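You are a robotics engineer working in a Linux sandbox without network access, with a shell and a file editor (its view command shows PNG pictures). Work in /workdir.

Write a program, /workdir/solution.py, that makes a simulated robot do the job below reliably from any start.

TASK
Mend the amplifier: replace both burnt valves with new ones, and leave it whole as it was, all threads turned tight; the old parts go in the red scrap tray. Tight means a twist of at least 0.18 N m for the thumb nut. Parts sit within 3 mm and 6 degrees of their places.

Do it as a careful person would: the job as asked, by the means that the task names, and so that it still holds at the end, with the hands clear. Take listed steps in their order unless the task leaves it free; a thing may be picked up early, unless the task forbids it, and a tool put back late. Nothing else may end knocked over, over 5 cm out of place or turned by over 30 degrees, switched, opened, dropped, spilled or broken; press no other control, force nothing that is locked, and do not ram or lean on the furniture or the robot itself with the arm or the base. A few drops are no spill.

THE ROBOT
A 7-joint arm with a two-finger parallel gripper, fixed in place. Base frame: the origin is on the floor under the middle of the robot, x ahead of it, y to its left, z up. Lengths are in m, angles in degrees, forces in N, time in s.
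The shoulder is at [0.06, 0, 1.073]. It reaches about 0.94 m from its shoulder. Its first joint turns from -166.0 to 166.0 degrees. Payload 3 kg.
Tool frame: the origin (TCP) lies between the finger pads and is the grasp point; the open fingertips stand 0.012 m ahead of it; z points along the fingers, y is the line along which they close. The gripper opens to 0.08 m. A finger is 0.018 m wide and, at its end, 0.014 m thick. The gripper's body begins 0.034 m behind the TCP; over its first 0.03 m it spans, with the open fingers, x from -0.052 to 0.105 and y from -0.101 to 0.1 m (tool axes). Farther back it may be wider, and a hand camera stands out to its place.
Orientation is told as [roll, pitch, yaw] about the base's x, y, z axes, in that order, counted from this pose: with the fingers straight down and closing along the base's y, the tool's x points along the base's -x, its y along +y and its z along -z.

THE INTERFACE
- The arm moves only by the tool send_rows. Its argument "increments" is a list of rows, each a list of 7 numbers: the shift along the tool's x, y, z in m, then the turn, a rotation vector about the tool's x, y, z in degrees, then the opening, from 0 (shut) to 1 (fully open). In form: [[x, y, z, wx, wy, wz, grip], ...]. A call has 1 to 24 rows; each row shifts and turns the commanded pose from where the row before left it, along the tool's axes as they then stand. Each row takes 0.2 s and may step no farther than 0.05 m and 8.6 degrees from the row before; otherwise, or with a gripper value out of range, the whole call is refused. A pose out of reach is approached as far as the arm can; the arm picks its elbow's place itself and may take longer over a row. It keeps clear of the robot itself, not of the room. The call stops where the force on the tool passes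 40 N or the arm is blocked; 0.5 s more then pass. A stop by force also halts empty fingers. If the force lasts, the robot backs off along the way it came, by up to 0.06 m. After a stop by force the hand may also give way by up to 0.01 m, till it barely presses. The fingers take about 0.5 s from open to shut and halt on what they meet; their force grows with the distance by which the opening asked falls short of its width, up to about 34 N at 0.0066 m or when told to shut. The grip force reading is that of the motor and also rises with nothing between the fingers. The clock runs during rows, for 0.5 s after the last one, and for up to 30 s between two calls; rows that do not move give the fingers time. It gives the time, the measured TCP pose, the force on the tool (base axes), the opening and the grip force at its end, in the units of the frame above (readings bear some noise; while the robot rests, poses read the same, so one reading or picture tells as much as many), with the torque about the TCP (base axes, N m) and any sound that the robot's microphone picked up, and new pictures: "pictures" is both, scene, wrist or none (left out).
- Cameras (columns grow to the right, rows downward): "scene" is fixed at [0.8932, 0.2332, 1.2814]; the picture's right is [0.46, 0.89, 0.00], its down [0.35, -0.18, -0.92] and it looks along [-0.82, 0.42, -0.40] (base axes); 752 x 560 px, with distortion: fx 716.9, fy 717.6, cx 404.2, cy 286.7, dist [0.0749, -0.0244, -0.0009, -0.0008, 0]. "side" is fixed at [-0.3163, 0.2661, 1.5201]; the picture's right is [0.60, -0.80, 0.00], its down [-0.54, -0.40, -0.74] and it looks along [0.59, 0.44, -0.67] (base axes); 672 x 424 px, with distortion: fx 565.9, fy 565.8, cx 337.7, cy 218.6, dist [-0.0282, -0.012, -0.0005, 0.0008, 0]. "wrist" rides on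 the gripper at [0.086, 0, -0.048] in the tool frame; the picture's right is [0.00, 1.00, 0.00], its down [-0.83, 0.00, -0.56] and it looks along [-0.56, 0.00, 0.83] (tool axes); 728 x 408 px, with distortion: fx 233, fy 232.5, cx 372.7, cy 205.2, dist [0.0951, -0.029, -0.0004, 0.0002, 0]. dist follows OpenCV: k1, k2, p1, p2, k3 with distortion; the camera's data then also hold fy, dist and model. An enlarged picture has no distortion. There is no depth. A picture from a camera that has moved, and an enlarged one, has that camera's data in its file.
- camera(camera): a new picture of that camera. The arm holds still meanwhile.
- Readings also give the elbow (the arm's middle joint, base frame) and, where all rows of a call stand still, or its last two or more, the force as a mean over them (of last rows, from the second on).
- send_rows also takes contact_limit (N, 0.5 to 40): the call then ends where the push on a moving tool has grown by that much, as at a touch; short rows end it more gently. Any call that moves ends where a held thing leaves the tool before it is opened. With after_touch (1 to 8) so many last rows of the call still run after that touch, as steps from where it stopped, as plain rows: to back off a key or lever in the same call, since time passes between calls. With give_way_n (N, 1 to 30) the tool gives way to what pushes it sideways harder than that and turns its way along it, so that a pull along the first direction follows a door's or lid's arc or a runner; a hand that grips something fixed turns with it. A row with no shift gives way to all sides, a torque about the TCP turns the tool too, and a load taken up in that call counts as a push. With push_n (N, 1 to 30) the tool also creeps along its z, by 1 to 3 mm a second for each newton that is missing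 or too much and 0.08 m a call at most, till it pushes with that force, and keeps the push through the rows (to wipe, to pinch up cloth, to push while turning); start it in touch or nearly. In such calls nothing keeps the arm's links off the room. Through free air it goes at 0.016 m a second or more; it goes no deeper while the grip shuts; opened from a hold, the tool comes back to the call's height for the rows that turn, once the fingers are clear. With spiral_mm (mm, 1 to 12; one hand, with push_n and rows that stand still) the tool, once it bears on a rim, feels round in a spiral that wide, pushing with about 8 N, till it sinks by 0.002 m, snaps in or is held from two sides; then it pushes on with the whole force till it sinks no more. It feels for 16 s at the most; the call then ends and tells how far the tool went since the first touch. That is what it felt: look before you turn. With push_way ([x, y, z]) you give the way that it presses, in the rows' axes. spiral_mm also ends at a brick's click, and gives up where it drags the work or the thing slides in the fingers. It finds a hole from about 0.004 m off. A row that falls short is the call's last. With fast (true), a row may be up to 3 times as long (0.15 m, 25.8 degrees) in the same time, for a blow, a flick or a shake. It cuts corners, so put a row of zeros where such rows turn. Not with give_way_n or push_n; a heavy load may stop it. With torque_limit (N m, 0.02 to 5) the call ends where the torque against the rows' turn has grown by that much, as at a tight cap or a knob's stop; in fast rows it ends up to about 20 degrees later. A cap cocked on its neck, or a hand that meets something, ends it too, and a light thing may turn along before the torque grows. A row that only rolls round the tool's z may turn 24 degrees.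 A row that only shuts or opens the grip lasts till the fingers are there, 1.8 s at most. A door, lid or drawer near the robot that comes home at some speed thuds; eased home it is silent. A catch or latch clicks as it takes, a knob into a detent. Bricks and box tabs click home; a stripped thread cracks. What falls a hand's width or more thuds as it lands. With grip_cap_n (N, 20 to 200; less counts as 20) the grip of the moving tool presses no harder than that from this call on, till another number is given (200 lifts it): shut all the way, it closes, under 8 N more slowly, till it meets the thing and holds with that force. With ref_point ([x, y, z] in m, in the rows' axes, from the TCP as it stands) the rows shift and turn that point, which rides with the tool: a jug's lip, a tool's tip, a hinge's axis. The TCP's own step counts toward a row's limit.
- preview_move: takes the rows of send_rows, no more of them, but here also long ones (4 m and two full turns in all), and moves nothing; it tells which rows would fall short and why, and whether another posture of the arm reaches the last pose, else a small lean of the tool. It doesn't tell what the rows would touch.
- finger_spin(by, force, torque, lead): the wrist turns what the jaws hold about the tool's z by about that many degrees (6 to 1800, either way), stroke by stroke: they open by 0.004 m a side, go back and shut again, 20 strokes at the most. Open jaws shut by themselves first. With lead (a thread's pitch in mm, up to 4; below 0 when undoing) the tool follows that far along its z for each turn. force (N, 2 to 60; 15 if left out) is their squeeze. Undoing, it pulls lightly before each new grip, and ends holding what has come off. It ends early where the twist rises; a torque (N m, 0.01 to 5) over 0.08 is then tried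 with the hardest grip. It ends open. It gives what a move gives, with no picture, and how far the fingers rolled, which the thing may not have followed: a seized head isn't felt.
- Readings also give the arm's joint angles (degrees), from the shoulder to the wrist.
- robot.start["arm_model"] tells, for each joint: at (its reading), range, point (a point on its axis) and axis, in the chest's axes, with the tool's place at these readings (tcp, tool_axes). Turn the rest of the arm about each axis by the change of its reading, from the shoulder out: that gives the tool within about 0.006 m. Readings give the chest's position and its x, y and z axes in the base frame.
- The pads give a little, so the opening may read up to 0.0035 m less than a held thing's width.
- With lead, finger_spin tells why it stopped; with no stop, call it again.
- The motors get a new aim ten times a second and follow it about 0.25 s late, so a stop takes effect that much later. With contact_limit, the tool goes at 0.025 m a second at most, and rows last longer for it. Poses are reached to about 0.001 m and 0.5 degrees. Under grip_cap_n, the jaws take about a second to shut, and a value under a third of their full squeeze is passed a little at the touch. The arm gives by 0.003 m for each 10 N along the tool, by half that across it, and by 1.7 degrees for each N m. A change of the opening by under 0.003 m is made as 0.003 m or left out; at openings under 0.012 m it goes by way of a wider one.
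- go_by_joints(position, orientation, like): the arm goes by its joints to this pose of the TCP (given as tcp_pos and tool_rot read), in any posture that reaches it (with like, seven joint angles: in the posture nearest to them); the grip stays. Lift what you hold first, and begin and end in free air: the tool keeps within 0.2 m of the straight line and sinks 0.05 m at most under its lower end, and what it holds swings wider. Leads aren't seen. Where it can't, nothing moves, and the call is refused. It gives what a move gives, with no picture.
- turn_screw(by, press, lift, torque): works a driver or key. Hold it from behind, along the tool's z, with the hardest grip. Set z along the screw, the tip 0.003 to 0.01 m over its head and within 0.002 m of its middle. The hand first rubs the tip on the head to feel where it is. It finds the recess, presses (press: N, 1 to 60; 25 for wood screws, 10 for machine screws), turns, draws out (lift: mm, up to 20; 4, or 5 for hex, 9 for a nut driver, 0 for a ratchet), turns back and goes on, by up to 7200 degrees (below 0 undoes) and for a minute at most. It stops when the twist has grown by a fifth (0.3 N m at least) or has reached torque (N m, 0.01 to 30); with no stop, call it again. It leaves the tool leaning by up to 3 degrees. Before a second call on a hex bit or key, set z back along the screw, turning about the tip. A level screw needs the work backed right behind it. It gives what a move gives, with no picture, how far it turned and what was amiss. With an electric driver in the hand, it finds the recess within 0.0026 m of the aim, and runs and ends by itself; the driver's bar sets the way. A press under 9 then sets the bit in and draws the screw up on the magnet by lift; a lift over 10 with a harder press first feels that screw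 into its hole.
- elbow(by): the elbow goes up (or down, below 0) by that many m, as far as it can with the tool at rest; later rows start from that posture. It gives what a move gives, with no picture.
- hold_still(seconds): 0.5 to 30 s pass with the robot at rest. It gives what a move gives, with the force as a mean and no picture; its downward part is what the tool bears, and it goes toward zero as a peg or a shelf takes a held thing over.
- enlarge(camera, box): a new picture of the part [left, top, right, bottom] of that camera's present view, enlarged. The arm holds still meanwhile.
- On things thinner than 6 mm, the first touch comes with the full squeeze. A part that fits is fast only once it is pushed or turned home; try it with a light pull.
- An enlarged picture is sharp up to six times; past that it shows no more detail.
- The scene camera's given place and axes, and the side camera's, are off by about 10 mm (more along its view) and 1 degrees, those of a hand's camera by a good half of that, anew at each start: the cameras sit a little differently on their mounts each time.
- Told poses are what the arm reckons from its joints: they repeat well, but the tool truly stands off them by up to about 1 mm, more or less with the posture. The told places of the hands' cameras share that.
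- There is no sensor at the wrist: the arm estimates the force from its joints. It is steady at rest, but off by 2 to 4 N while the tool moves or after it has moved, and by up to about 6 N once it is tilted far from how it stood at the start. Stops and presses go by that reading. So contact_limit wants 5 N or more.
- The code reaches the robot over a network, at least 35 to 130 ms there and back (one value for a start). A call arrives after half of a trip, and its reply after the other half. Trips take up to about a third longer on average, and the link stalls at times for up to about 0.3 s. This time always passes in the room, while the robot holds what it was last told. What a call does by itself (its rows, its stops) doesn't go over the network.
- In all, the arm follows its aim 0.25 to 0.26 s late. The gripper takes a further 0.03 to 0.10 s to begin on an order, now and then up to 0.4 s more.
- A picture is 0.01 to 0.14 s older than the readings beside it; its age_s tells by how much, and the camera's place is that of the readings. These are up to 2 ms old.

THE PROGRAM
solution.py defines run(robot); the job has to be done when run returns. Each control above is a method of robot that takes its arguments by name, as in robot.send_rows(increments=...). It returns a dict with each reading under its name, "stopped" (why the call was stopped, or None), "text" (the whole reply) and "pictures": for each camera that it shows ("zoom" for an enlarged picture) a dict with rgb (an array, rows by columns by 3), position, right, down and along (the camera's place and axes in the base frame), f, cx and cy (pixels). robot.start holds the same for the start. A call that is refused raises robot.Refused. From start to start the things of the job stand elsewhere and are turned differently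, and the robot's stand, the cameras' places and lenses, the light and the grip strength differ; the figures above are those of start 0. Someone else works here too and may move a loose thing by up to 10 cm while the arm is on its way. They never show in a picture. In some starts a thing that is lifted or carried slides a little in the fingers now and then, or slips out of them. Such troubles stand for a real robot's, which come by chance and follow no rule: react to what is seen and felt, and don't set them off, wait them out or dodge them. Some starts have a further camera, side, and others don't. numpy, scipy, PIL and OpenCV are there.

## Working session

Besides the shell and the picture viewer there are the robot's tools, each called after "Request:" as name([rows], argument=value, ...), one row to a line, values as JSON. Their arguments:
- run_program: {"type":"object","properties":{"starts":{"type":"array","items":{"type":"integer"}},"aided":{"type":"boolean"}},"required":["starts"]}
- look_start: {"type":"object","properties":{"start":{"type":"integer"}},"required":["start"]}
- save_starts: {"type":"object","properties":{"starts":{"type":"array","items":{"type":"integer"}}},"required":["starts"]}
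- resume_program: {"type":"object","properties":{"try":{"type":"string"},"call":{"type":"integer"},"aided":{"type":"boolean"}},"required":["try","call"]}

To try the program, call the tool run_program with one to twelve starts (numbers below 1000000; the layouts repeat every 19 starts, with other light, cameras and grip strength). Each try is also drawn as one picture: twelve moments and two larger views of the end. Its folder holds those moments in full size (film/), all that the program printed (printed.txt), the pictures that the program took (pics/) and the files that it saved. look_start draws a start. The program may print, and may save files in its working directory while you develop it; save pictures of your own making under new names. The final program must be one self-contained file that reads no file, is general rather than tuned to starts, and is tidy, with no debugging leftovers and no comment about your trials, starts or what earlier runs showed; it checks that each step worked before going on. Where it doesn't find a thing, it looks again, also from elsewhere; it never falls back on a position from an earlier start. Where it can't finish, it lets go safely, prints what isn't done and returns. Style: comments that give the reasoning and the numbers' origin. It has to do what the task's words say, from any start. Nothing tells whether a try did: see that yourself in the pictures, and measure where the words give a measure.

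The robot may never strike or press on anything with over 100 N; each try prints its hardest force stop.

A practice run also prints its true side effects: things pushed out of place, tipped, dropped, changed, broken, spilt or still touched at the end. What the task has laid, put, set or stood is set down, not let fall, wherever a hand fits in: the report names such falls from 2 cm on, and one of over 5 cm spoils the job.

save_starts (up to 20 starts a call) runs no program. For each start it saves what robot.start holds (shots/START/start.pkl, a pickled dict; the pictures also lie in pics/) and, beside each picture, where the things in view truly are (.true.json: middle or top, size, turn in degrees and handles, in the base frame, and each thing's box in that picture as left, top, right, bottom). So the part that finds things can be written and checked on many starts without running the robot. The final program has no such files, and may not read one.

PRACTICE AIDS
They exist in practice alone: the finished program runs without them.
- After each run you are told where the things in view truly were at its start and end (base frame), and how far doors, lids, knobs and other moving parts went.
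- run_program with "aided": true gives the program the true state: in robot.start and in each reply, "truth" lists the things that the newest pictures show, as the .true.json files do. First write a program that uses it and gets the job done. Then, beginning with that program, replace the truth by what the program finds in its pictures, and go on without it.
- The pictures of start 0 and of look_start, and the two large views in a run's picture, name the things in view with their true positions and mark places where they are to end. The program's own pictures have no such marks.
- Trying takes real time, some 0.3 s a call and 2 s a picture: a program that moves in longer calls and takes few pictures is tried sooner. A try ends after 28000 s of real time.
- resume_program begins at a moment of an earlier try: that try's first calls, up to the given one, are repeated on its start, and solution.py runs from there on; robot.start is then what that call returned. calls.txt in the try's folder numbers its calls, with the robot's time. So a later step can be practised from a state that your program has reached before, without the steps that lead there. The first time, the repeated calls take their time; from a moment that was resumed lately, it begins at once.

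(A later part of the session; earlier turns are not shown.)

```bash
cd /workdir/dev; cat p85_job.py
```

```text
# ---------------------------------------------------------------------------------------------
# Where each thing can be held, and where it can be put.
# ---------------------------------------------------------------------------------------------

UPRIGHTING = grasp_at([0, 0, 0.049], 2 * GLASS_RADIUS, 70, 180, 0.005)      # the usual grasp for it


def laid(flat, cost):
    """A valve that came upright is laid with its base down and its dome raised by up to 30 degrees."""
    floor = place(flat, VALVE_SKIN)[:, 2].min()
    turns = [(flat[1] @ rot_y(-raised), raised / 8) for raised in (0, 15, 30)]
    return [((np.append(flat[0][:2], resting("old", floor * UP, R)[0][2]), R), cost + more) for R, more in turns]


class Porter(Handler):
    holder_home = None      # where the holder stood before it was moved aside

    def holds(self, name):
        """Pairs of grasps and of the poses that the thing may be taken to have."""
        pose = self.scene.poses[name]
        if name == "nut":
            return [(nut_grasps() + nut_end_grasps(), spun(pose, range(0, 360, 15)))]
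        if name == "bar":
            return [(bar_grasps(), [(pose, 0)])]
        if name == "holder":
            # At the end of its reach the hand has to lean; the jaws then tip the light block a little.
            tipped = [(chain(pose, (0.018 * (UP - rot_x(a) @ UP), rot_x(a))), abs(a) / 3) for a in (0, -8, 8)]
            return [(holder_grasps(), tipped)]
        if standing(pose):
            return [(top_grasps(range(-40, 41, 10)), spun(pose, range(0, 360, 15)))]
        # A lying valve is round, so the jaws may close a little off the level.
        return [(side_grasps(), spun(pose, range(-24, 25, 6), 0.1)),
                (end_grasps(), spun(pose, range(-48, 49, 8), 0.02))]

    def plan_move(self, name, goals):
        return cheapest([self.plan(name, grasps, starts, goals) for grasps, starts in self.holds(name)])

    def parking(self, name, avoid=None):
        """Places on the bare bench at which the hand has room; avoid are points to keep clear of."""
        yaws = self.front() + np.arange(0, 360, 30)
        if is_valve(name):
            # With its dome toward the robot, a valve is taken by a hand that leans away from it.
            turns = [(rot_z(yaw) @ rot_y(92), abs(wrap(yaw - self.front())) / 90) for yaw in yaws]
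            places = self.free_places(name, turns, 0.012, self.on_bench(0.10, -0.13), 96, avoid)
            later = self.rate(name, [(pose, UPRIGHTING) for pose, _ in places]) if places else []
            return [pair for (pose, cost), more in zip(places, later) if np.isfinite(more)
                    for pair in laid(pose, cost + more)]
        if name == "holder":
            p, R = self.holder_home or self.scene.poses[name]
            turns = [(R @ rot_z(yaw), abs(yaw) / 30) for yaw in (0, -15, 15, 90)]
            places = [(pose, cost + self.uprighting_cost(pose))
                      for pose, cost in self.free_places(name, turns, 0.006, p, 80, avoid)]
            return [(pose, cost) for pose, cost in places if np.isfinite(cost)]
        if name == "bar":
            turns = [(rot_z(yaw), 0) for yaw in yaws]
            return self.free_places(name, turns, 0.012, self.on_bench(-0.14, -0.14), 60, avoid)
        # A hand that low turns the nut by 70 degrees at most, so righting it may take two moves. By its
        # centre of gravity it falls upright from 36 degrees, and onto its side from 115. Its top then
        # had best face the robot.
        turns = [(rot_z(yaw) @ rot_y(tilt), cost + (tilt > 30) * abs(wrap(yaw - self.front())) / 45) for yaw in yaws
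                 for tilt, cost in ((0, 0), (15, 3), (28, 6), (NUT_LEAN, 20), (90, 30), (110, 33), (180, 60))]
        return self.free_places(name, turns, 0.02, self.on_bench(-0.05, -0.115), 252, avoid)

    def uprighting_cost(self, holder):
        holes = [pose for x in HOLE_X for pose, _ in spun(lifted(holder, HOLDER_HEIGHT, x), range(0, 360, 30))]
        return self.rate("holder", [(hole, UPRIGHTING) for hole in holes]).min()

    def tray_places(self, name):
        tray, places = self.scene.poses["tray"], []
        solids = self.scene.solids(name, "bench")
        for x, y in ((-0.04, 0), (0.04, 0), (0, -0.025), (0, 0.025), (-0.02, -0.02), (0.02, 0.02), (0, 0)):
            for yaw in range(0, 360, 45):
                flat = resting("old", place(tray, [x, y, TRAY_FLOOR]), tray[1] @ rot_z(yaw) @ LYING)
                room = nearest(solids, place(flat, VALVE_SKIN) + 0.012 * UP).min()
                places += laid(flat, 2 * (x == y == 0) - 50 * room) if room > 0.005 else []
        return places

    def hole_places(self):
        return [pair for hole in self.vacant(self.holes()) for pair in spun(hole, range(0, 360, 15))]

    def plan_stowing(self, name):
        goals = self.tray_places(name) if name in OLD else self.hole_places() if name in NEW else self.parking(name)
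        return self.plan_move(name, goals)

    def stow(self, plan):
        self.take(plan)
        self.put_away()

    def put_away(self):
        """Get the held thing out of the hand: into the tray or the holder if it belongs there."""
        with contextlib.suppress(NoRoom):
            if self.held in OLD and self.refusals < 3:
                tool = self.carry(self.tray_places(self.held))
                self.check_from_hover("tray")
                return self.set_down(*tool)
            if self.held in NEW and self.refusals < 3:
                return self.stand_in_holder(self.hole_places())
        with contextlib.suppress(NoRoom):
            if self.refusals < 5:
                return self.set_down(*self.carry(self.parking(self.held)))
        self.let_go_here()

    def stand_in_holder(self, goals):
        """The leaning hand hides the holder from its camera, so the touch has to tell that it is in."""
        tool = self.carry(goals)
        if abs(self.feel_in(*tool, SPIGOT_LENGTH, 8)) > 0.006:
            self.fail(tool, "holder", f"{self.held} does not go into it")
        self.release(tool)
        self.doubted["holder"] = self.scene.poses["holder"]     # feeling round may have dragged it

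    def move_to(self, plan):
        if plan.name == "holder" and self.holder_home is None:
            self.holder_home = self.scene.poses["holder"]
        self.take(plan)
        self.set_down(*self.carry([(plan.goal, 0)]))

    def make_room(self, planner):
        """Move a loose thing away that keeps the planner from finding a plan. Tells whether it could."""
        loose = [name for name in ("bar", "nut", *NEW) if not self.mounted(name)]
        loose += ["holder"] if len(self.vacant(self.holes())) == 2 else []
        for names in [[name] for name in loose] + [loose]:
            self.scene.ignored = names
            wanted = planner()
            self.scene.ignored = []
            names = [name for name in names if wanted and name != wanted.name]
            if names:
                hand = np.vstack([HAND_BODY, *finger_points(wanted.grasp.width + 2 * wanted.grasp.gap)])
                hand = np.vstack([place(wanted.grasp.pose, hand), SKINS[kind(wanted.name)]])
                hand = np.vstack([place(wanted.start, hand), place(wanted.goal, hand)])
                name = min(names, key=lambda name: nearest(SOLIDS[kind(name)](self.scene.poses[name]), hand).min())
                plan = self.plan_move(name, self.parking(name, avoid=hand))
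                if plan:
                    self.move_to(plan)
                    return True
        return False

    def slides(self, name):
        """The poses nearby that a thing can be slid to, on its level and without meeting anything."""
        pose = self.scene.poses[name]
        centre = middle(name, pose)
        solids = self.scene.solids(name, "bench") + [lambda points: self.scene.inboard(points) - 0.03]
        ends = []
        for length, yaw, angle in itertools.product((0.02, 0.04, 0.065, 0.11), self.front() + np.arange(0, 360, 30),
                                                    range(-60, 61, 30) if name == "bar" else [0]):
            way = [chain((centre + k * length * direction(yaw), rot_z(k * angle)), (pose[0] - centre, pose[1]))
                   for k in np.linspace(0, 1, 9)]
            room = nearest(solids, np.array([place(step, SKINS[kind(name)]) for step in way]) + 0.003 * UP).min(1)
            under = middle(name, way[-1]) + ring(0.015, 0.0, count=4)
            level = all(self.on_deck(point) == self.on_deck(centre) for point in under)
            if level and room.min() > min(room[0], 0.002) - 0.001:
                ends.append(way[-1])
        return ends

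    def plan_dragging(self, name):
        """Fingertips on top of a thing, and a slide after which more of its steep grasps have room."""
        pose = self.scene.poses[name]
        floor = footing(name, pose)[2]
        tools = [(chain(start, grasp.pose), grasp)
                 for grasps, starts in self.holds(name) for start, _ in starts for grasp in grasps]
        steep = [grasp._replace(pose=chain(inverse(pose), tool)) for tool, grasp in tools if tool[1][2, 2] < -0.8
                 and place(tool, finger_points(grasp.width + 2 * grasp.gap))[..., 2].min() > floor]
        steep, ends = steep[::len(steep) // 40 + 1], [pose] + self.slides(name)
        costs = self.rate(name, list(itertools.product(ends, steep))).clip(0, 20).reshape(len(ends), -1).mean(1)
        # Where it takes more than one slide, room at the height of the hand's body shows the way.
        above = np.array([middle(name, end) + 0.05 * UP for end in ends])
        costs -= 150 * nearest(self.scene.solids(name, "bench"), above).clip(0, 0.05)
        goals = [(ends[k], costs[k]) for k in np.argsort(costs)[:12] if costs[k] < costs[0] - 1]
        say('DRAGS', name, len(steep), len(ends), costs[0], np.sort(costs)[:3])
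        top = place(pose, SKINS[kind(name)])
        top = top[top[:, 2] > top[:, 2].max() - 0.006]
        touches = [touch._replace(pose=chain(inverse(pose), touch.pose), cost=touch.cost + 50 * np.linalg.norm(offset))
                   for offset in 0.7 * (top - top.mean(0))[::max(1, len(top) // 8)]
                   for touch in fingertip_touches(top.mean(0) + offset)]
        return self.plan(name, touches, [(pose, 0)], goals)

    def drag_out(self, name):
        """Where the jaws can't get round a thing, the pads' rubber draws it over the wood. Tells whether it could."""
        plan = self.plan_dragging(name)
        if plan:
            (p, R), goal = chain(plan.start, plan.grasp.pose), chain(plan.goal, plan.grasp.pose)
            say('DRAG', name, 1000 * local(self.scene.frame, p), R[:, 2], 1000 * (goal[0] - p) @ self.scene.frame[1], rotvec(goal[1] @ R.T)[2])
            self.asked_opening = 0.0
            self.travel(p + HOVER * UP, R)
            self.failed.append((p, R))      # should the thing not follow, the next try touches it elsewhere
            self.doubted[name] = plan.start
            if self.lower(p, R, beyond=0.008) < 0.012:
                self.doubted[name] = self.scene.poses[name] = plan.goal
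                self.move([*goal[0][:2], self.p[2]], goal[1], 0.004, push_n=TOUCH, push_way=(R.T @ -UP).tolist())
            self.rise()
        return bool(plan)


# ---------------------------------------------------------------------------------------------
# The job. Each step is chosen from how things stand, so it goes on from any mishap.
# ---------------------------------------------------------------------------------------------

PITCH = 0.8             # mm, of the M5 stud
TIGHT = 0.30            # N m; well over the 0.18 asked for


def plugging_grasps():
    """From all sides of the mark; best with the hand camera, along the tool's x, over mark and arrow."""
    return [grasp._replace(pose=chain((np.zeros(3), rot_z(yaw)), grasp.pose),
                           cost=grasp.cost + angle_between(grasp.pose[1][:, 2], -UP) / 10
                           + 2 * ramp(abs(wrap(yaw - 180)), 45, 75))
            for grasp in top_grasps(range(-40, 41, 10))[::2] for yaw in range(0, 360, 15)]


class Job(Porter):
    def __init__(self, robot):
        self.plugged = set()    # new valves that have snapped in
        self.cleared = set()    # new valves that were laid out in the open
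        self.marked = set()     # standing ones whose pose tells where the mark is
        self.tight = False
        super().__init__(robot)

    def note(self, reply):
        """A pop is a valve leaving its socket. It can't be seen which one, so both are plugged in anew."""
        if "pop" in reply["text"]:
            self.plugged.clear()
        return super().note(reply)

    def take(self, plan):
        for names in (self.plugged, self.cleared, self.marked):
            names.discard(plan.name)
        pulling, others = is_valve(plan.name) and self.mounted(plan.name), set(self.plugged)
        super().take(plan)
        if pulling:             # then the pop was its own
            self.plugged = others

    # The nut

    def spin(self, **arguments):
        """The jaws open between the strokes, so the nut does not count as held meanwhile."""
        self.held = None
        reply = self.note(self.robot.finger_spin(force=20, **arguments))
        self.scene.poses["nut"] = lifted(*self.seats("nut"), np.clip(self.nut_height(), 0, THREAD))
        say('spin', 1000 * self.nut_height())
        return reply["stopped"] or ""

    def reseat(self, p):
        """The hand creeps up or down the nut by up to 0.5 mm a stroke, so it is put back between calls."""
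        self.open_jaws()
        self.move(p, down(self.here()[6]))

    def nut_height(self):
        return self.held_pose()[0][2] - self.amp(z=NUT_SEAT)[2]

    def plan_nut(self):
        """Straight down on the nut and on the stud, for the wrist has to turn it."""
        starts, goals = (spun(pose, range(0, 360, 15)) for pose in (self.scene.poses["nut"], *self.seats("nut")))
        return self.plan("nut", nut_grasps()[:1], starts, starts if self.mounted("nut") else goals)

    def nut_is_free(self):
        """On its thread it resists a pull of 3.5 mm with 12 N, about half of what would tip the amplifier."""
        self.set_opening(0.0)
        z = self.p[2]
        self.shift(0.0035 * UP)
        risen = self.p[2] - z
        say('free?', 1000 * risen, self.force)
        self.shift(-0.0035 * UP)
        return risen > 0.0025

    def take_nut_off(self, plan):
        self.grip(plan)
        p, turned, self.tight = self.p, 0.0, False
        while "come off" not in self.spin(by=-1800, torque=1.0, lead=-PITCH):
            turned += max(360, abs(self.reply["fingers rolled"])) / 360 * PITCH / 1000
            self.reseat(p + min(turned, THREAD) * UP)
            # The strokes' own light pulls miss a nut that is off but binds a little.
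            if turned > 0.75 * THREAD and self.nut_is_free():
                break
            if turned > 2 * THREAD:
                raise Mishap("nut", "it has not come off")
        self.hold("nut")
        self.set_opening(0.0)
        self.lift(STUD_TOP - NUT_SEAT + 0.009 - self.nut_height())
        self.step_out()
        self.put_away()

    def put_nut_on(self, plan):
        self.take(plan)
        p, R = self.carry(spun(*self.seats("nut"), range(0, 360, 15)))
        self.check_from_hover("bar")
        if abs(self.feel_in(p + THREAD * UP, R, STUD_TOP - NUT_SEAT - THREAD, 4)) > 0.004:
            self.fail((p, R), "bar", "the nut does not go onto the stud")
        tight = self.screw_down(np.append(self.p[:2], p[2] + 0.005))
        self.rise()
        self.scene.poses["nut"], = self.seats("nut")
        top = self.amp(z=NUT_SEAT + NUT_HEIGHT)
        felt = self.feel_top(top, 0.009) if tight else None
        say('top', felt and 1000 * (felt - top[2]))
        if felt is None or abs(felt - top[2]) > 0.002:
            raise Mishap("nut", "it has not come down tight on the bar")
        self.tight = True

    def screw_down(self, p):
        """It takes six turns, made in short calls. Tells whether the nut got tight.

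        Fingertips that reach the bar turn it and lever the valves out. At p they are 8 mm over it,
        and still on 7 mm of the nut's head when that is down.
        """
        for angle in [360] + [720] * 6:
            stopped = self.spin(by=angle, torque=TIGHT, lead=PITCH)
            self.reseat(p)
            if stopped and "twist" not in stopped:
                break
            if stopped and self.prove_tight():
                return True
        return False

    def prove_tight(self):
        """Turn the nut on with the full grip and read the twist, which has 0.06 N m of noise."""
        idle = np.mean([self.note(self.robot.hold_still(seconds=0.5))["torque"][2] for _ in range(3)])
        self.set_opening(0.0)
        twists = [0.0]
        while len(twists) < 14 and min(twists[-2:]) < TIGHT:
            self.send([[0, 0, 0, 0, 0, 3.0]])
            twists.append(self.reply["torque"][2] - idle)
        say('twists', idle, np.round(twists, 2))
        self.open_jaws()
        return min(twists[-2:]) >= TIGHT

    # The bar

    def bar_goals(self):
        """The way round that it was is preferred, though its ends look alike."""
        return spun(*self.seats("bar"), (0, 180), 0.1)

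    def plan_bar(self):
        return self.plan("bar", bar_grasps()[:2], [(self.scene.poses["bar"], 0)], self.bar_goals())

    def put_bar_on(self, plan):
        self.take(plan)
        tool = self.carry(self.bar_goals())
        self.check_from_hover("amp")
        if abs(self.feel_in(*tool, STUD_TOP - POST_TOP, 4)) > 0.004:
            self.fail(tool, "amp", "the bar does not go down onto its post")
        self.release(tool)

    def handy(self, name):
        """Whether the bar or the nut stands on the bench so that it can be taken and put on."""
        p, R = self.scene.poses[name]
        planner = self.plan_nut if name == "nut" else self.plan_bar
        return R[2, 2] > 0.995 and p[2] < self.scene.bench + 0.002 and bool(planner())

    # The new valves

    def plan_uprighting(self, names):
        """A lying valve goes into the holder; if the hand is cramped there, first out into the open."""
        upright = cheapest([self.plan_stowing(name) for name in names])
        if upright and upright.cost < 6:
            return upright
        clearing = cheapest([self.plan_move(name, self.parking(name)) for name in names if name not in self.cleared])
        return upright if upright and (clearing is None or upright.cost < clearing.cost + 4) else clearing

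    def upright(self, plan):
        if standing(plan.goal):
            return self.stow(plan)
        self.move_to(plan)
        self.cleared.add(plan.name)

    def seek_mark(self, name):
        """If the mark faces a side from which nothing can be seen, a third of a turn brings it round."""
        if self.locate_mark(name):
            return self.marked.add(name)
        plan = self.plan_move(name, spun(self.scene.poses[name], (-120, 120)))
        if plan is None:
            raise GiveUp("the white mark was not found")
        self.stand_anew(plan)

    def stand_anew(self, plan):
        self.take(plan)
        self.stand_in_holder([(plan.goal, 0)])

    def socket_goals(self, name):
        return [(socket, 0) for socket in self.vacant(self.sockets(), but=name)]

    def plan_plugging(self, name):
        return self.plan(name, plugging_grasps(), [(self.scene.poses[name], 0)], self.socket_goals(name))

    def plan_turning(self, name):
        """The hand that suits the socket may not suit the valve as it stands; it then stands it anew."""
        grasps = plugging_grasps()
        costs = np.min([self.rate(name, [(socket, grasp) for grasp in grasps])
                        for socket, _ in self.socket_goals(name)], 0)
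        costs += [grasp.cost for grasp in grasps]
        best = np.argsort(costs)[:30]
        goals = [(pose, np.min(costs[best] + self.rate(name, [(pose, grasps[k]) for k in best])))
                 for hole in self.vacant(self.holes(), but=name) for pose, _ in spun(hole, range(0, 360, 30))]
        return self.plan_move(name, [(pose, 2 * cost) for pose, cost in goals if np.isfinite(cost)])

    def plug_in(self, plan):
        name = plan.name
        self.take(plan)
        tool = self.carry(self.socket_goals(name))
        self.check_from_hover("amp")
        if self.feel_in(*tool, SPIGOT_LENGTH, 4) < 0.010:
            self.push_home()
        if not self.snapped:
            self.fail(tool, "amp", f"{name} does not snap into its socket")
        self.plugged.add(name)
        self.release(tool)
        del self.doubted[name]

    # What comes next

    def plan_holder_back(self):
        p, R = self.holder_home
        solids = self.scene.solids("holder", "bench")
        goals = [((p + [x, y, 0], R), 100 * np.hypot(x, y)) for x in (0, -0.012, 0.012) for y in (0, -0.012, 0.012)]
        goals = [(pose, cost) for pose, cost in goals if nearest(solids, place(pose, SKINS["holder"])).min() > 0.003]
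        return self.plan_move("holder", goals)

    def holder_away(self):
        """Whether it was moved aside and is not yet back, to within half of what would be out of place."""
        if self.holder_home is None or "holder" not in self.scene.poses:
            return self.holder_home is not None
        shift, turned = chain(inverse(self.holder_home), self.scene.poses["holder"])
        return bool(np.linalg.norm(shift) > 0.025 or abs(heading(turned[:, 0])) > 15)

    def strays(self):
        """The parts that have come off the amplifier, but do not lie as they should."""
        return [name for name in ("nut", "bar", *OLD)
                if not (self.mounted(name) or (self.scrapped(name) if name in OLD else self.handy(name)))]

    def steps(self):
        """What could be done next, the most pressing first, as pairs of a planner and a doer of its plan."""
        def stowing(names):
            return [(functools.partial(self.plan_stowing, name), self.stow) for name in names]

        poses = self.scene.poses
        loose = [name for name in ("nut", "bar", *OLD, *NEW) if not self.mounted(name)]
        litter = [name for name in loose if self.on_deck(middle(name, poses[name]))]
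        fresh = [name for name in NEW if name not in self.plugged]
        lying = [name for name in fresh if not standing(poses[name])]
        steps = stowing(self.strays())
        if set(litter) & set(NEW):
            steps.append((lambda: self.plan_uprighting(set(litter) & set(NEW)), self.upright))
        # Taking apart. A mounted part also comes off again if something lies under it.
        if "nut" not in loose:
            steps += [(self.plan_nut, self.take_nut_off)] if fresh or not self.tight else []
        elif fresh or litter:
            valves = [name for name in OLD if name not in loose] + (sorted(self.plugged) if litter else [])
            steps += stowing(valves if "bar" in loose else ["bar"])
        if steps:
            return steps
        # Putting together
        for name in fresh:
            if name in self.marked:
                return [(lambda: self.plan_plugging(name), self.plug_in),
                        (lambda: self.plan_turning(name), self.stand_anew)]
            if name not in lying:
                return [(lambda: name, self.seek_mark)]
        if lying:
            steps = [(lambda: self.plan_uprighting(lying), self.upright)]
            if self.cleared:    # one lies in the open, so it is at the holder that the hand lacks room
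                steps.append((lambda: self.plan_move("holder", self.parking("holder")), self.move_to))
            return steps
        if "bar" in loose:
            return [(self.plan_bar, self.put_bar_on)]
        if "nut" in loose:
            return [(self.plan_nut, self.put_nut_on)]
        return [(self.plan_holder_back, self.move_to)] if self.holder_away() else []

    def advance(self, steps):
        """Do the first step that there is room for, if need be with less to spare; else make room.

        A finger that grazes something only stops the hand, but after two failed tries, making room
        comes before that risk.
        """
        def do_step():
            for planner, doer in steps:
                if plan := planner():
                    doer(plan)
                    return True
            return False

        def make_room():
            stuck = self.strays() or [name for name in NEW if self.caution < 1 and not standing(self.scene.poses[name])]
            return any(self.make_room(planner) for planner, _ in steps) or any(map(self.drag_out, stuck))

        second, third = (0.3, do_step), (1.0, make_room)
        for self.caution, action in ((1.0, do_step), *((second, third) if len(self.failed) < 2 else (third, second)),
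                                     (0.3, make_room)):
            if action():
                return
        raise GiveUp("the hand has no room for the next step")

    def look_again(self):
        """The things that others rest on or are found by come first."""
        for name in sorted(self.doubted, key=lambda name: name not in ("amp", "holder", "tray")):
            if name != self.held:
                self.find_again(name, self.doubted[name])
                del self.doubted[name]
                self.marked.discard(name)
                if not self.mounted(name):
                    self.plugged.discard(name)

    def mend(self):
        self.survey()
        # The job takes 10 to 14 steps; the rest is for mending mishaps.
        for _ in range(50):
            try:
                self.caution = 1.0
                self.look_again()
                if self.held:
                    self.put_away()
                elif steps := self.steps():
                    self.advance(steps)
                else:
                    self.check_tray(OLD)
                    if not self.steps():
                        return
            except (Mishap, NoRoom) as trouble:
                print(trouble)
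                say('MISHAP', trouble)
                if isinstance(trouble, Mishap) and trouble.name in self.scene.poses:
                    self.doubted[trouble.name] = self.scene.poses[trouble.name]
                with contextlib.suppress(Mishap):
                    self.back_off()
        raise GiveUp("too many steps went wrong")

    def left_undone(self):
        if "amp" not in self.scene.poses:
            return ["the whole job"]
        wants = [(self.scrapped(name), f"{name} is not in the tray") for name in OLD]
        wants += [(name in self.plugged, f"{name} is not plugged in") for name in NEW]
        wants += [(self.mounted("bar"), "the bar is not on"), (self.tight, "the nut is not back on tight"),
                  (not self.holder_away(), "the holder is not back in its place")]
        return [lack for done, lack in wants if not done]


def run(robot):
    job = Job(robot)
    try:
        job.mend()
        print("The amplifier is mended.")
        say('DONE')
    except (GiveUp, NoRoom, Mishap, robot.Refused) as trouble:
        print(f"Giving up: {trouble}.")
        say('GIVEUP', trouble, _tb.format_exc()[-900:])
        with contextlib.suppress(GiveUp, NoRoom, Mishap, robot.Refused):
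            if job.held:
                job.put_away()
        with contextlib.suppress(Mishap, robot.Refused):
            job.let_go_here() if job.held else job.back_off()
        print("Not done: " + "; ".join(job.left_undone()))
```

```bash
cd /workdir/dev; cat p50_motion.py; cat p80_handle.py
```

```text
# ---------------------------------------------------------------------------------------------
# Getting about: a model of the bench that every move and every viewpoint is checked against.
# ---------------------------------------------------------------------------------------------

AMPLE = 0.03        # a gap so wide that more is of no use
HOVER = 0.045       # the hand comes and goes straight up, by more than the loose things' height
TOUCH = 6.0         # N; the force reading is off by up to 4 N while the arm moves


class Scene:
    """Where things are. A thing's name is its kind, with a number if there are several."""

    def __init__(self):
        self.bench = BENCH_GUESS
        self.poses = {}
        self.frame = ORIGIN     # where the amplifier first stood
        self.edge = -np.inf     # of the bench's front, along that frame's y
        self.clutter = []       # solids for whatever else stands on the bench
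        self.ignored = []       # things that are thought away, to see whether they are in the way

    def inboard(self, points):
        """How far points are behind the bench's front edge."""
        return local(self.frame, points)[..., 1] - self.edge

    def solids(self, *without):
        solids = [lambda points: points[..., 2] - self.bench] if "bench" not in without else []
        for name, pose in self.poses.items():
            if name not in (*without, *self.ignored):
                solids += SOLIDS[kind(name)](pose)
        return solids + (self.clutter if "clutter" not in without else [])


class Mover(Arm):
    def __init__(self, robot):
        self.scene = Scene()
        self.mount = np.zeros(6)
        self.held = None        # name of the thing in the hand
        self.in_hand = None     # and its pose in the tool frame
        self.failed = []        # tool poses at which something went wrong
        self.bumps = 0
        super().__init__(robot)
        first = View(robot.start["pictures"]["wrist"])
        self.camera = WRIST_CAMERA, self.R.T @ first.told[1]
        # The fingers are grey behind their black tips, and always in view.
        self.gains = first.balance(place((self.p, self.R), finger_points(self.opening)[:, FINGER[:, 2] < -0.01]))

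    def gaps(self, p, R, points, solids):
        """For each of many tool poses, the least distance of the tool's points from the solids."""
        middle = (points.min(0) + points.max(0)) / 2
        radius = np.linalg.norm(points - middle, axis=1).max()
        gaps = np.full(len(p), AMPLE)
        for solid in solids:
            near = (solid(p + R @ middle) < radius + AMPLE) & (gaps > -AMPLE / 3)
            if near.any():
                there = solid(p[near, None] + points @ R[near].transpose(0, 2, 1))
                gaps[near] = np.minimum(gaps[near], there.min(1))
        return gaps

    def link_gaps(self, q, solids):
        joints = self.kin.forward(q)[2]
        links = np.concatenate([np.linspace(joints[:, 3], joints[:, 5], 8, axis=1),
                                np.linspace(joints[:, 5], joints[:, 6], 3, axis=1)], 1)
        return nearest(solids, links).min(1) - LINK_RADIUS

    def body_gaps(self, p, R, q, solids):
        """The same for the hand's body and the arm's links."""
        return np.minimum(self.link_gaps(q, solids), self.gaps(p, R, HAND_BODY, solids))

    def tips(self):
        """Points of the fingers and of what they hold."""
        points = finger_points(self.opening if self.held else max(self.opening, self.asked_opening)).reshape(-1, 3)
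        return np.vstack([points, place(self.in_hand, SKINS[kind(self.held)])]) if self.held else points

    def clearances(self, p, R, q):
        solids = self.scene.solids()
        return np.minimum(self.body_gaps(p, R, q, solids), self.gaps(p, R, self.tips(), solids))

    def at_ease(self, station):
        """The nearest station that points straight down at 0.47 to 0.62 m, where no joint is near a stop."""
        out = (station[:3] - self.kin.shoulder) * [1, 1, 0]
        p = station[:3] - out + unit(out) * np.clip(np.linalg.norm(out), 0.47, 0.62)
        return np.array([*p, 0, 0, 0, np.clip(station[6], *self.kin.easiest_twist(p) + [-140, 140])])

    def over(self, station, height):
        return np.array([*station[:2], max(station[2], self.scene.bench + height), *station[3:]])

    def goal_station(self, p, R):
        return self.station(p, R, self.kin.solve(p, R)[0][0])

    def route(self, goal, worst=8.0):
        """The stations of a free way to a goal, or None. Low ways come first: a fall from them is short."""
        start = self.here()
        ways, higher_end = [[goal]], max(start[2], goal[2]) - self.scene.bench
        for detour in (False, True):
            for height in sorted([0.06, 0.09, 0.13, 0.18, 0.205, 0.23, 0.28, 0.34, higher_end]):
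                rise, fall = self.over(start, height), self.over(goal, height)
                ways.append([rise, *map(self.at_ease, (rise, fall) if detour else ()), fall, goal])
        best = None
        for way in ways:
            p, R, _ = self.path(way, 0.012, 6.0)
            q, strain = self.kin.follow(self.q, p, R)
            gaps = self.clearances(p, R, q)
            # The arm cuts corners, so 15 mm are kept, and 10 more for a load that may have slid;
            # except near ends that are closer by design.
            ends = np.minimum(*(gaps[k] + 0.1 * np.linalg.norm(p - p[k], axis=1) for k in (0, -1)))
            lacking = np.max(np.minimum(0.025 if self.held else 0.015, ends - 0.002) - gaps)
            flaws = 1000 * max(0.0, lacking) + strain.sum()
            if flaws < worst and gaps.min() > min(gaps[0], gaps[-1], 0.004) - 0.002:
                best, worst = way, flaws
            if worst == 0:
                break
        return best

    def travel(self, p, R, way=None):
        goal = self.goal_station(p, R)
        for attempt in range(3):
            if attempt == 2:
                self.regroup(goal)
            self.raise_elbow()
            way = way or self.route(goal, worst=40.0)
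            if way is None:
                continue
            places, turns, _ = self.path(way, 0.025 if self.held else 0.04)
            stopped, way = self.pass_through(places, turns), None
            if stopped is None:
                return self.raise_elbow()
            if stopped != "out of reach":
                self.failed.append((p, R))
                self.bumps += 1
                if self.bumps > 3:
                    raise GiveUp("the arm keeps bumping into things that it does not know of")
                raise Mishap(self.closest(), "the arm bumped into something there")
            say('SHORT', attempt, self.p - p, self.q)
            # A joint is at its stop; a few rows back along the way free it.
            askew = np.linalg.norm(rotvec(turns @ self.R.T), axis=1)
            at = np.argmin(np.linalg.norm(places - self.p, axis=1) + askew / 200)
            back = slice(max(0, at - 6), at)
            self.go([self.station(*pose, self.q) for pose in zip(places[back][::-1], turns[back][::-1])], 0.04)
        self.failed.append((p, R))
        raise NoRoom("the arm finds no way there")

    def regroup(self, goal):
        """Get out of a wound-up posture, by the joints and above the card, the tallest thing here."""
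        self.go([self.over(self.here(), 0.36)], 0.025)
        p, R, twist = (column[-1] for column in self.path([self.at_ease(self.over(goal, 0.36))], 1.0))
        angles = Rotation.from_matrix(R @ FINGERS_DOWN).as_euler("xyz", degrees=True)
        try:
            self.note(self.robot.go_by_joints(position=p.tolist(), orientation=angles.tolist(),
                                              like=self.kin.solve(p, R, twist)[0][0].tolist()))
        except self.robot.Refused:
            self.go([self.at_ease(self.here())], 0.025)

    def closest(self):
        """The name of the thing nearest to the hand and its load."""
        points = place((self.p, self.R), np.vstack([self.tips(), HAND_BODY]))
        return min(self.scene.poses, key=lambda name: nearest(SOLIDS[kind(name)](self.scene.poses[name]), points).min())

    def raise_elbow(self):
        """The arm lets its elbow sag over time, which brings the forearm down to the things."""
        q, reached = self.kin.solve(self.p, self.R, self.here()[6])
        sag = self.kin.forward(q)[2][0, 3, 2] - self.kin.forward(self.q[None])[2][0, 3, 2]
        if reached[0] and abs(self.q[2] - q[0, 2]) > 15 and sag > 0.02:
            self.note(self.robot.elbow(by=float(sag)))

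    def lower(self, p, R, beyond=0.0):
        """Go straight down to a pose, feeling for a touch. Returns how far above it the hand ended.

        A stop takes 0.25 s; at 2.5 mm a row, the push then peaks at about 10 N over the touch.
        A jerk of the arm can pass for a touch, but not twice at one height.
        """
        last = np.inf
        for _ in range(4):
            stations = [self.station([*p[:2], z], R, self.q) for z in (self.p[2], p[2] - beyond)]
            stopped = self.go(stations, 0.0025, contact_limit=TOUCH)
            say('lower', 1000 * (self.p - p))
            if "was asked" not in (stopped or "") or self.p[2] < p[2] + 0.0035 or abs(self.p[2] - last) < 0.0015:
                break
            last = self.p[2]
            self.rise(0.006)
        return self.p[2] - p[2]

    def rise(self, by=HOVER):
        self.move(self.p + by * UP, step=0.012)

    def feel_top(self, point, doubt):
        """The height of a flat top near this point, by the shut fingertips; None if they meet none."""
        self.asked_opening = 0.0
        p, R = point + FINGERTIP * UP, down(self.kin.easiest_twist(point) - 45)
        self.travel(p + (doubt + 0.005) * UP, R)
        lowest = doubt + 0.005
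        height = self.lower(p - lowest * UP, R) - lowest
        self.rise()
        return point[2] + height if height > -doubt else None

    def picture(self, target=None, radius=0.0):
        """The hand camera's view; with a target, enlarged to that radius round it."""
        if target is None:
            view = View(self.robot.camera(camera="wrist")["pictures"]["wrist"], self.mount, self.gains)
        else:
            lens = self.lens_at(self.p, self.R)
            pixels = lens.project(target + radius * np.vstack([np.eye(3), -np.eye(3)]) @ lens.pose()[1].T)
            size = np.array(lens.rgb.shape[1::-1])
            half = size / 2 * np.clip((np.ptp(pixels, axis=0) / size).max(), 1 / 6, 1)   # sharp up to 6 times
            centre = np.clip((pixels.min(0) + pixels.max(0)) / 2, half, size - half)
            reply = self.robot.enlarge(camera="wrist", box=[int(v) for v in (*(centre - half), *(centre + half))])
            view = View(reply["pictures"]["zoom"], self.mount, self.gains)
        # The picture's own told place is a millimetre off the TCP's; hand and eye have to agree.
        view.told = place((self.p, self.R), WRIST_CAMERA), view.told[1]
        return view.without(place((self.p, self.R), finger_points(self.opening)), 0.002)

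    def held_pose(self):
        return chain((self.p, self.R), self.in_hand)

    def lens_at(self, p, R):
        """The hand camera as it would stand at a tool pose."""
        view = View(self.robot.start["pictures"]["wrist"], self.mount)
        view.told = chain((p, R), self.camera)
        return view

    def viewpoint(self, target, radius, distance, azimuth, elevation, yaw=None, lean=(0.0, 0.0, 0.0)):
        """A pose that shows the target from about that side and the way there, or None.

        All figures are wishes; reach, obstacles and the picture's borders overrule them.
        """
        wish = direction(azimuth, elevation)
        ways = unit([wish + [x, y, 0] for x in np.arange(-3, 4) * 0.2 for y in np.arange(-3, 4) * 0.2])
        eyes = np.concatenate([target + ways * distance * k for k in (1.0, 1.25, 1.6)])
        eye_cost = np.concatenate([angle_between(ways, wish) / 10 + k for k in (0, 1.5, 4)])
        solids = self.scene.solids()
        sight = np.linspace(target + radius * unit(eyes - target), eyes, 25, axis=1)
        eye_cost[nearest(solids, sight).min(1) < 0] += 20
        outward = np.cross(-UP, unit((target - self.kin.shoulder) * [1, 1, 0]))
        leans = [(np.add(lean, k * outward), abs(k) / 12) for k in (0, 15, 30, 45, -15)]
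        yaws = np.arange(0, 360, 15.0)
        easiest = self.kin.easiest_twist(target)
        wished_yaw = self.here()[6] if yaw is None else wrap(yaw, easiest)
        yaw_cost = np.abs(wrap(yaws, easiest) - wished_yaw) / (90 if yaw is None else 15)
        R = np.array([from_rotvec(w) @ down(a) for w, _ in leans for a in yaws])
        cost = eye_cost[:, None] + np.concatenate([yaw_cost + c for _, c in leans])
        seen = np.einsum("ei,rij->erj", target - eyes, R @ self.camera[1])
        # The target belongs between the picture's top and the fingers, 40 and 22 degrees off its middle.
        spread = np.degrees(np.arctan(radius / np.linalg.norm(target - eyes, axis=1)))[:, None]
        row, column = (np.degrees(np.arctan2(seen[..., k], seen[..., 2])) for k in (1, 0))
        lowest = -12 if self.held else 22
        cost += (np.maximum(0, spread - 40 - row) + np.maximum(0, row + spread - lowest)) / 2 + (column / 25) ** 2
        order = np.argsort(cost, axis=None)[:1500]
        for batch in np.split(order, 30):
            e, r = np.unravel_index(batch, cost.shape)
            p = eyes[e] - R[r] @ self.camera[0]
            q, reached = self.kin.solve(p, R[r])
            gaps = self.clearances(p, R[r], q)
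            usable = reached & (wrist_bend(q)[0] > 10) & (gaps > 0.02) & (self.tried(p, R[r]) < 0.5)
            for k in np.flatnonzero(usable)[:3]:
                way = self.route(self.goal_station(p[k], R[r[k]]))
                if way:
                    return p[k], R[r[k]], way
        return None

    def tried(self, p, R):
        """For each pose, how often something went wrong at one that takes up about the same room."""
        count = np.zeros(len(p))
        for q, turned in self.failed:
            closing = 90 - np.abs(90 - angle_between(R[..., 1], turned[:, 1]))
            count += np.exp(-(np.linalg.norm(p - q, axis=1) / 0.03) ** 2 - (closing / 25) ** 2
                            - (angle_between(R[..., 2], turned[:, 2]) / 25) ** 2)
        return count

    def look(self, target, radius, distance=0.2, azimuth=0.0, elevation=90.0, **wishes):
        for _ in range(3):
            found = self.viewpoint(target, radius, distance, azimuth, elevation, **wishes)
            if found is None:
                self.regroup(self.here())
                continue
            with contextlib.suppress(NoRoom):
                self.travel(*found)
                return self.picture(target, radius)
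        raise GiveUp("no place to look from is within reach")


# ---------------------------------------------------------------------------------------------
# Taking and putting.
# ---------------------------------------------------------------------------------------------

GRIP = 40.0             # N; above what the jaws have, but under a cap they shut gently
STILL = np.zeros(6)


class Handler(Finder):
    def __init__(self, robot):
        self.grasp = None       # the latest one
        self.doubted = {}       # the last known poses of things that have to be looked at again
        self.vetoed = None      # the thing that a picture from the hover has just failed to show
        self.snapped = False    # whether a snap was heard since the latest grip
        self.refusals = 0       # how often the held thing would not go where it should
        super().__init__(robot)

    def note(self, reply):
        """Every reply is checked for a slip."""
        super().note(reply)
        self.snapped |= "snap" in reply["text"]
        name = self.held
        if name:
            gone = self.opening < 0.005 or "left the tool" in (reply["stopped"] or "")
            if gone or abs(self.opening - self.grasp.width) > 0.006:
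                self.doubted[name] = self.held_pose()
                self.held, self.grasp = None if gone else name, self.grasp._replace(width=self.opening)
                raise Mishap(name, "it slipped out of the fingers" if gone else "it turned in the fingers")
        return reply

    def check_from_hover(self, name):
        """Things get moved. A view may also just be a poor one, so it can't object twice running."""
        if not self.confirm(name) and self.vetoed != name:
            self.vetoed = name
            raise Mishap(name, "it does not seem to be where it was")
        self.vetoed = None

    def fail(self, tool, name, message):
        """Give up this try; the next one will avoid this pose of the tool if it can."""
        self.failed.append(tool)
        self.refusals += 1
        raise Mishap(name, message)

    def grip(self, plan):
        """Go to a thing, look at it once more from just above, and shut the jaws on it."""
        name, grasp = plan.name, plan.grasp
        tool = chain(plan.start, grasp.pose)
        say('PLAN', name, plan.cost, 1000 * grasp.pose[0], grasp.pose[1][:, 2], 1000 * grasp.width, 'goal', 1000 * local(self.scene.frame, middle(name, plan.goal)))
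        self.grasp, self.asked_opening = grasp, grasp.width + 2 * grasp.gap
        self.travel(tool[0] + HOVER * UP, tool[1])
        before = self.scene.poses[name]
        self.check_from_hover(name)
        p, R = chain(self.scene.poses[name], chain(inverse(before), tool))
        if self.lower(p, R) > 0.0035:
            self.fail(tool, name, "a finger met something on its way down")
        self.set_opening(0.0, grip_cap_n=GRIP)
        # The pads give, so the opening reads up to 3.5 mm short.
        if not -0.004 < self.opening - grasp.width < 0.003:
            self.misses += (middle(name, before),) * (self.opening < 0.002)
            self.fail(tool, name, "the jaws did not shut to its width")
        self.hold(name)

    def hold(self, name):
        self.held, self.in_hand = name, inverse(self.grasp.pose)
        self.snapped, self.refusals, self.misses = False, 0, ()
        self.scene.poses.pop(name, None)

    def take(self, plan):
        """Grip a thing and lift it. The bar comes off its stud and then straight out over the front."""
        off_stud = plan.name == "bar" and self.mounted("bar")
        self.grip(plan)
        self.lift(STUD_TOP - POST_TOP + 0.006 if off_stud else HOVER)
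        if off_stud:
            self.step_out()

    def lift(self, by):
        """Raise the held thing. None weighs 2 N, so with a pull of 12 it is caught and would drag others along."""
        p, before, name = self.p, self.force[2], self.held
        self.rise(by)
        if self.force[2] < min(before, 0.0) - 12:
            self.move(p, step=0.012)
            self.release((p, self.R))
            self.doubted["amp"] = self.scene.poses["amp"]
            raise Mishap(name, "it is caught")

    def step_out(self):
        """From over the stud to over the bench; between the amplifier's parts the hand can't pick up."""
        self.move(self.p + 0.08 * direction(self.front()), step=0.02)

    def carry(self, goals):
        """Bring the held thing over the best of these goals, and return the tool's pose for it."""
        pairs = [(pose, self.grasp) for pose, _ in goals]
        costs = self.rate(self.held, pairs) + [cost for _, cost in goals] if goals else []
        if not np.isfinite(costs).any():
            raise NoRoom(f"there is no room where {self.held} should go")
        p, R = chain(goals[np.argmin(costs)][0], self.grasp.pose)
        self.travel(p + HOVER * UP, R)
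        self.picture(middle(self.held, self.held_pose()), 0.06)  #DEV
        return p, R

    def open_jaws(self):
        self.set_opening(self.grasp.width + 2 * self.grasp.gap)

    def release(self, tool):
        """Let go of the held thing, which should now rest as that pose of the tool has it."""
        name, self.held = self.held, None
        self.scene.poses[name] = self.doubted[name] = chain(tool, self.in_hand)
        self.open_jaws()
        self.rise()

    def set_down(self, p, R):
        """Lower the held thing till it touches.

        If that is much too soon, something is in the way. If it is so at other places too, the thing
        has slid in the fingers, and the touch is the bench after all.
        """
        if self.lower(p, R, beyond=0.015) > 0.012 * (1 + self.refusals):
            self.fail((p, R), self.closest(), f"{self.held} met something on its way down")
        self.release((p, R))

    def feel_in(self, p, R, rim, spiral):
        """Lower a part into its place; if it lands on a rim, this high up, feel round for the way in.

        Returns how far above its place it ends.
        """
        if 0.6 * rim < self.lower(p, R, beyond=0.008) < rim + 0.005:
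            self.send([STILL] * 3, push_n=8, push_way=(self.R.T @ -UP).tolist(), spiral_mm=spiral)
            say('spiral', 1000 * (self.p - p))
        return self.p[2] - p[2]

    def push_home(self):
        """Push harder in steps of about 4 N till the socket snaps, then ease off without pulling.

        It snaps at about 22 N, and a few millimetres of pull would pop the valve out again.
        """
        stopped, pushed = None, 0.0
        while not (self.snapped or stopped) and self.force[2] < 32 and pushed < 0.034:
            stopped = self.shift(-0.002 * UP)
            pushed = 0.0 if stopped else pushed + 0.002     # a stop takes the push back by itself
        say('pushed', pushed, self.p, self.force, self.snapped)
        self.shift(max(0.0, pushed - 0.002) * UP)

    def back_off(self):
        """After a mishap: open the jaws unless they hold something properly, and get clear."""
        if not self.held and self.asked_opening < self.opening + 0.002:
            self.set_opening(self.opening + 0.01)
        if self.clearances(self.p[None], self.R[None], self.q[None])[0] < 0.02:
            self.rise()

    def let_go_here(self):
        """The last resort: set the held thing down on whatever is under it."""
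        self.lower(np.append(self.p[:2], self.scene.bench + FINGERTIP), self.R)
        self.release((self.p, self.R))
```

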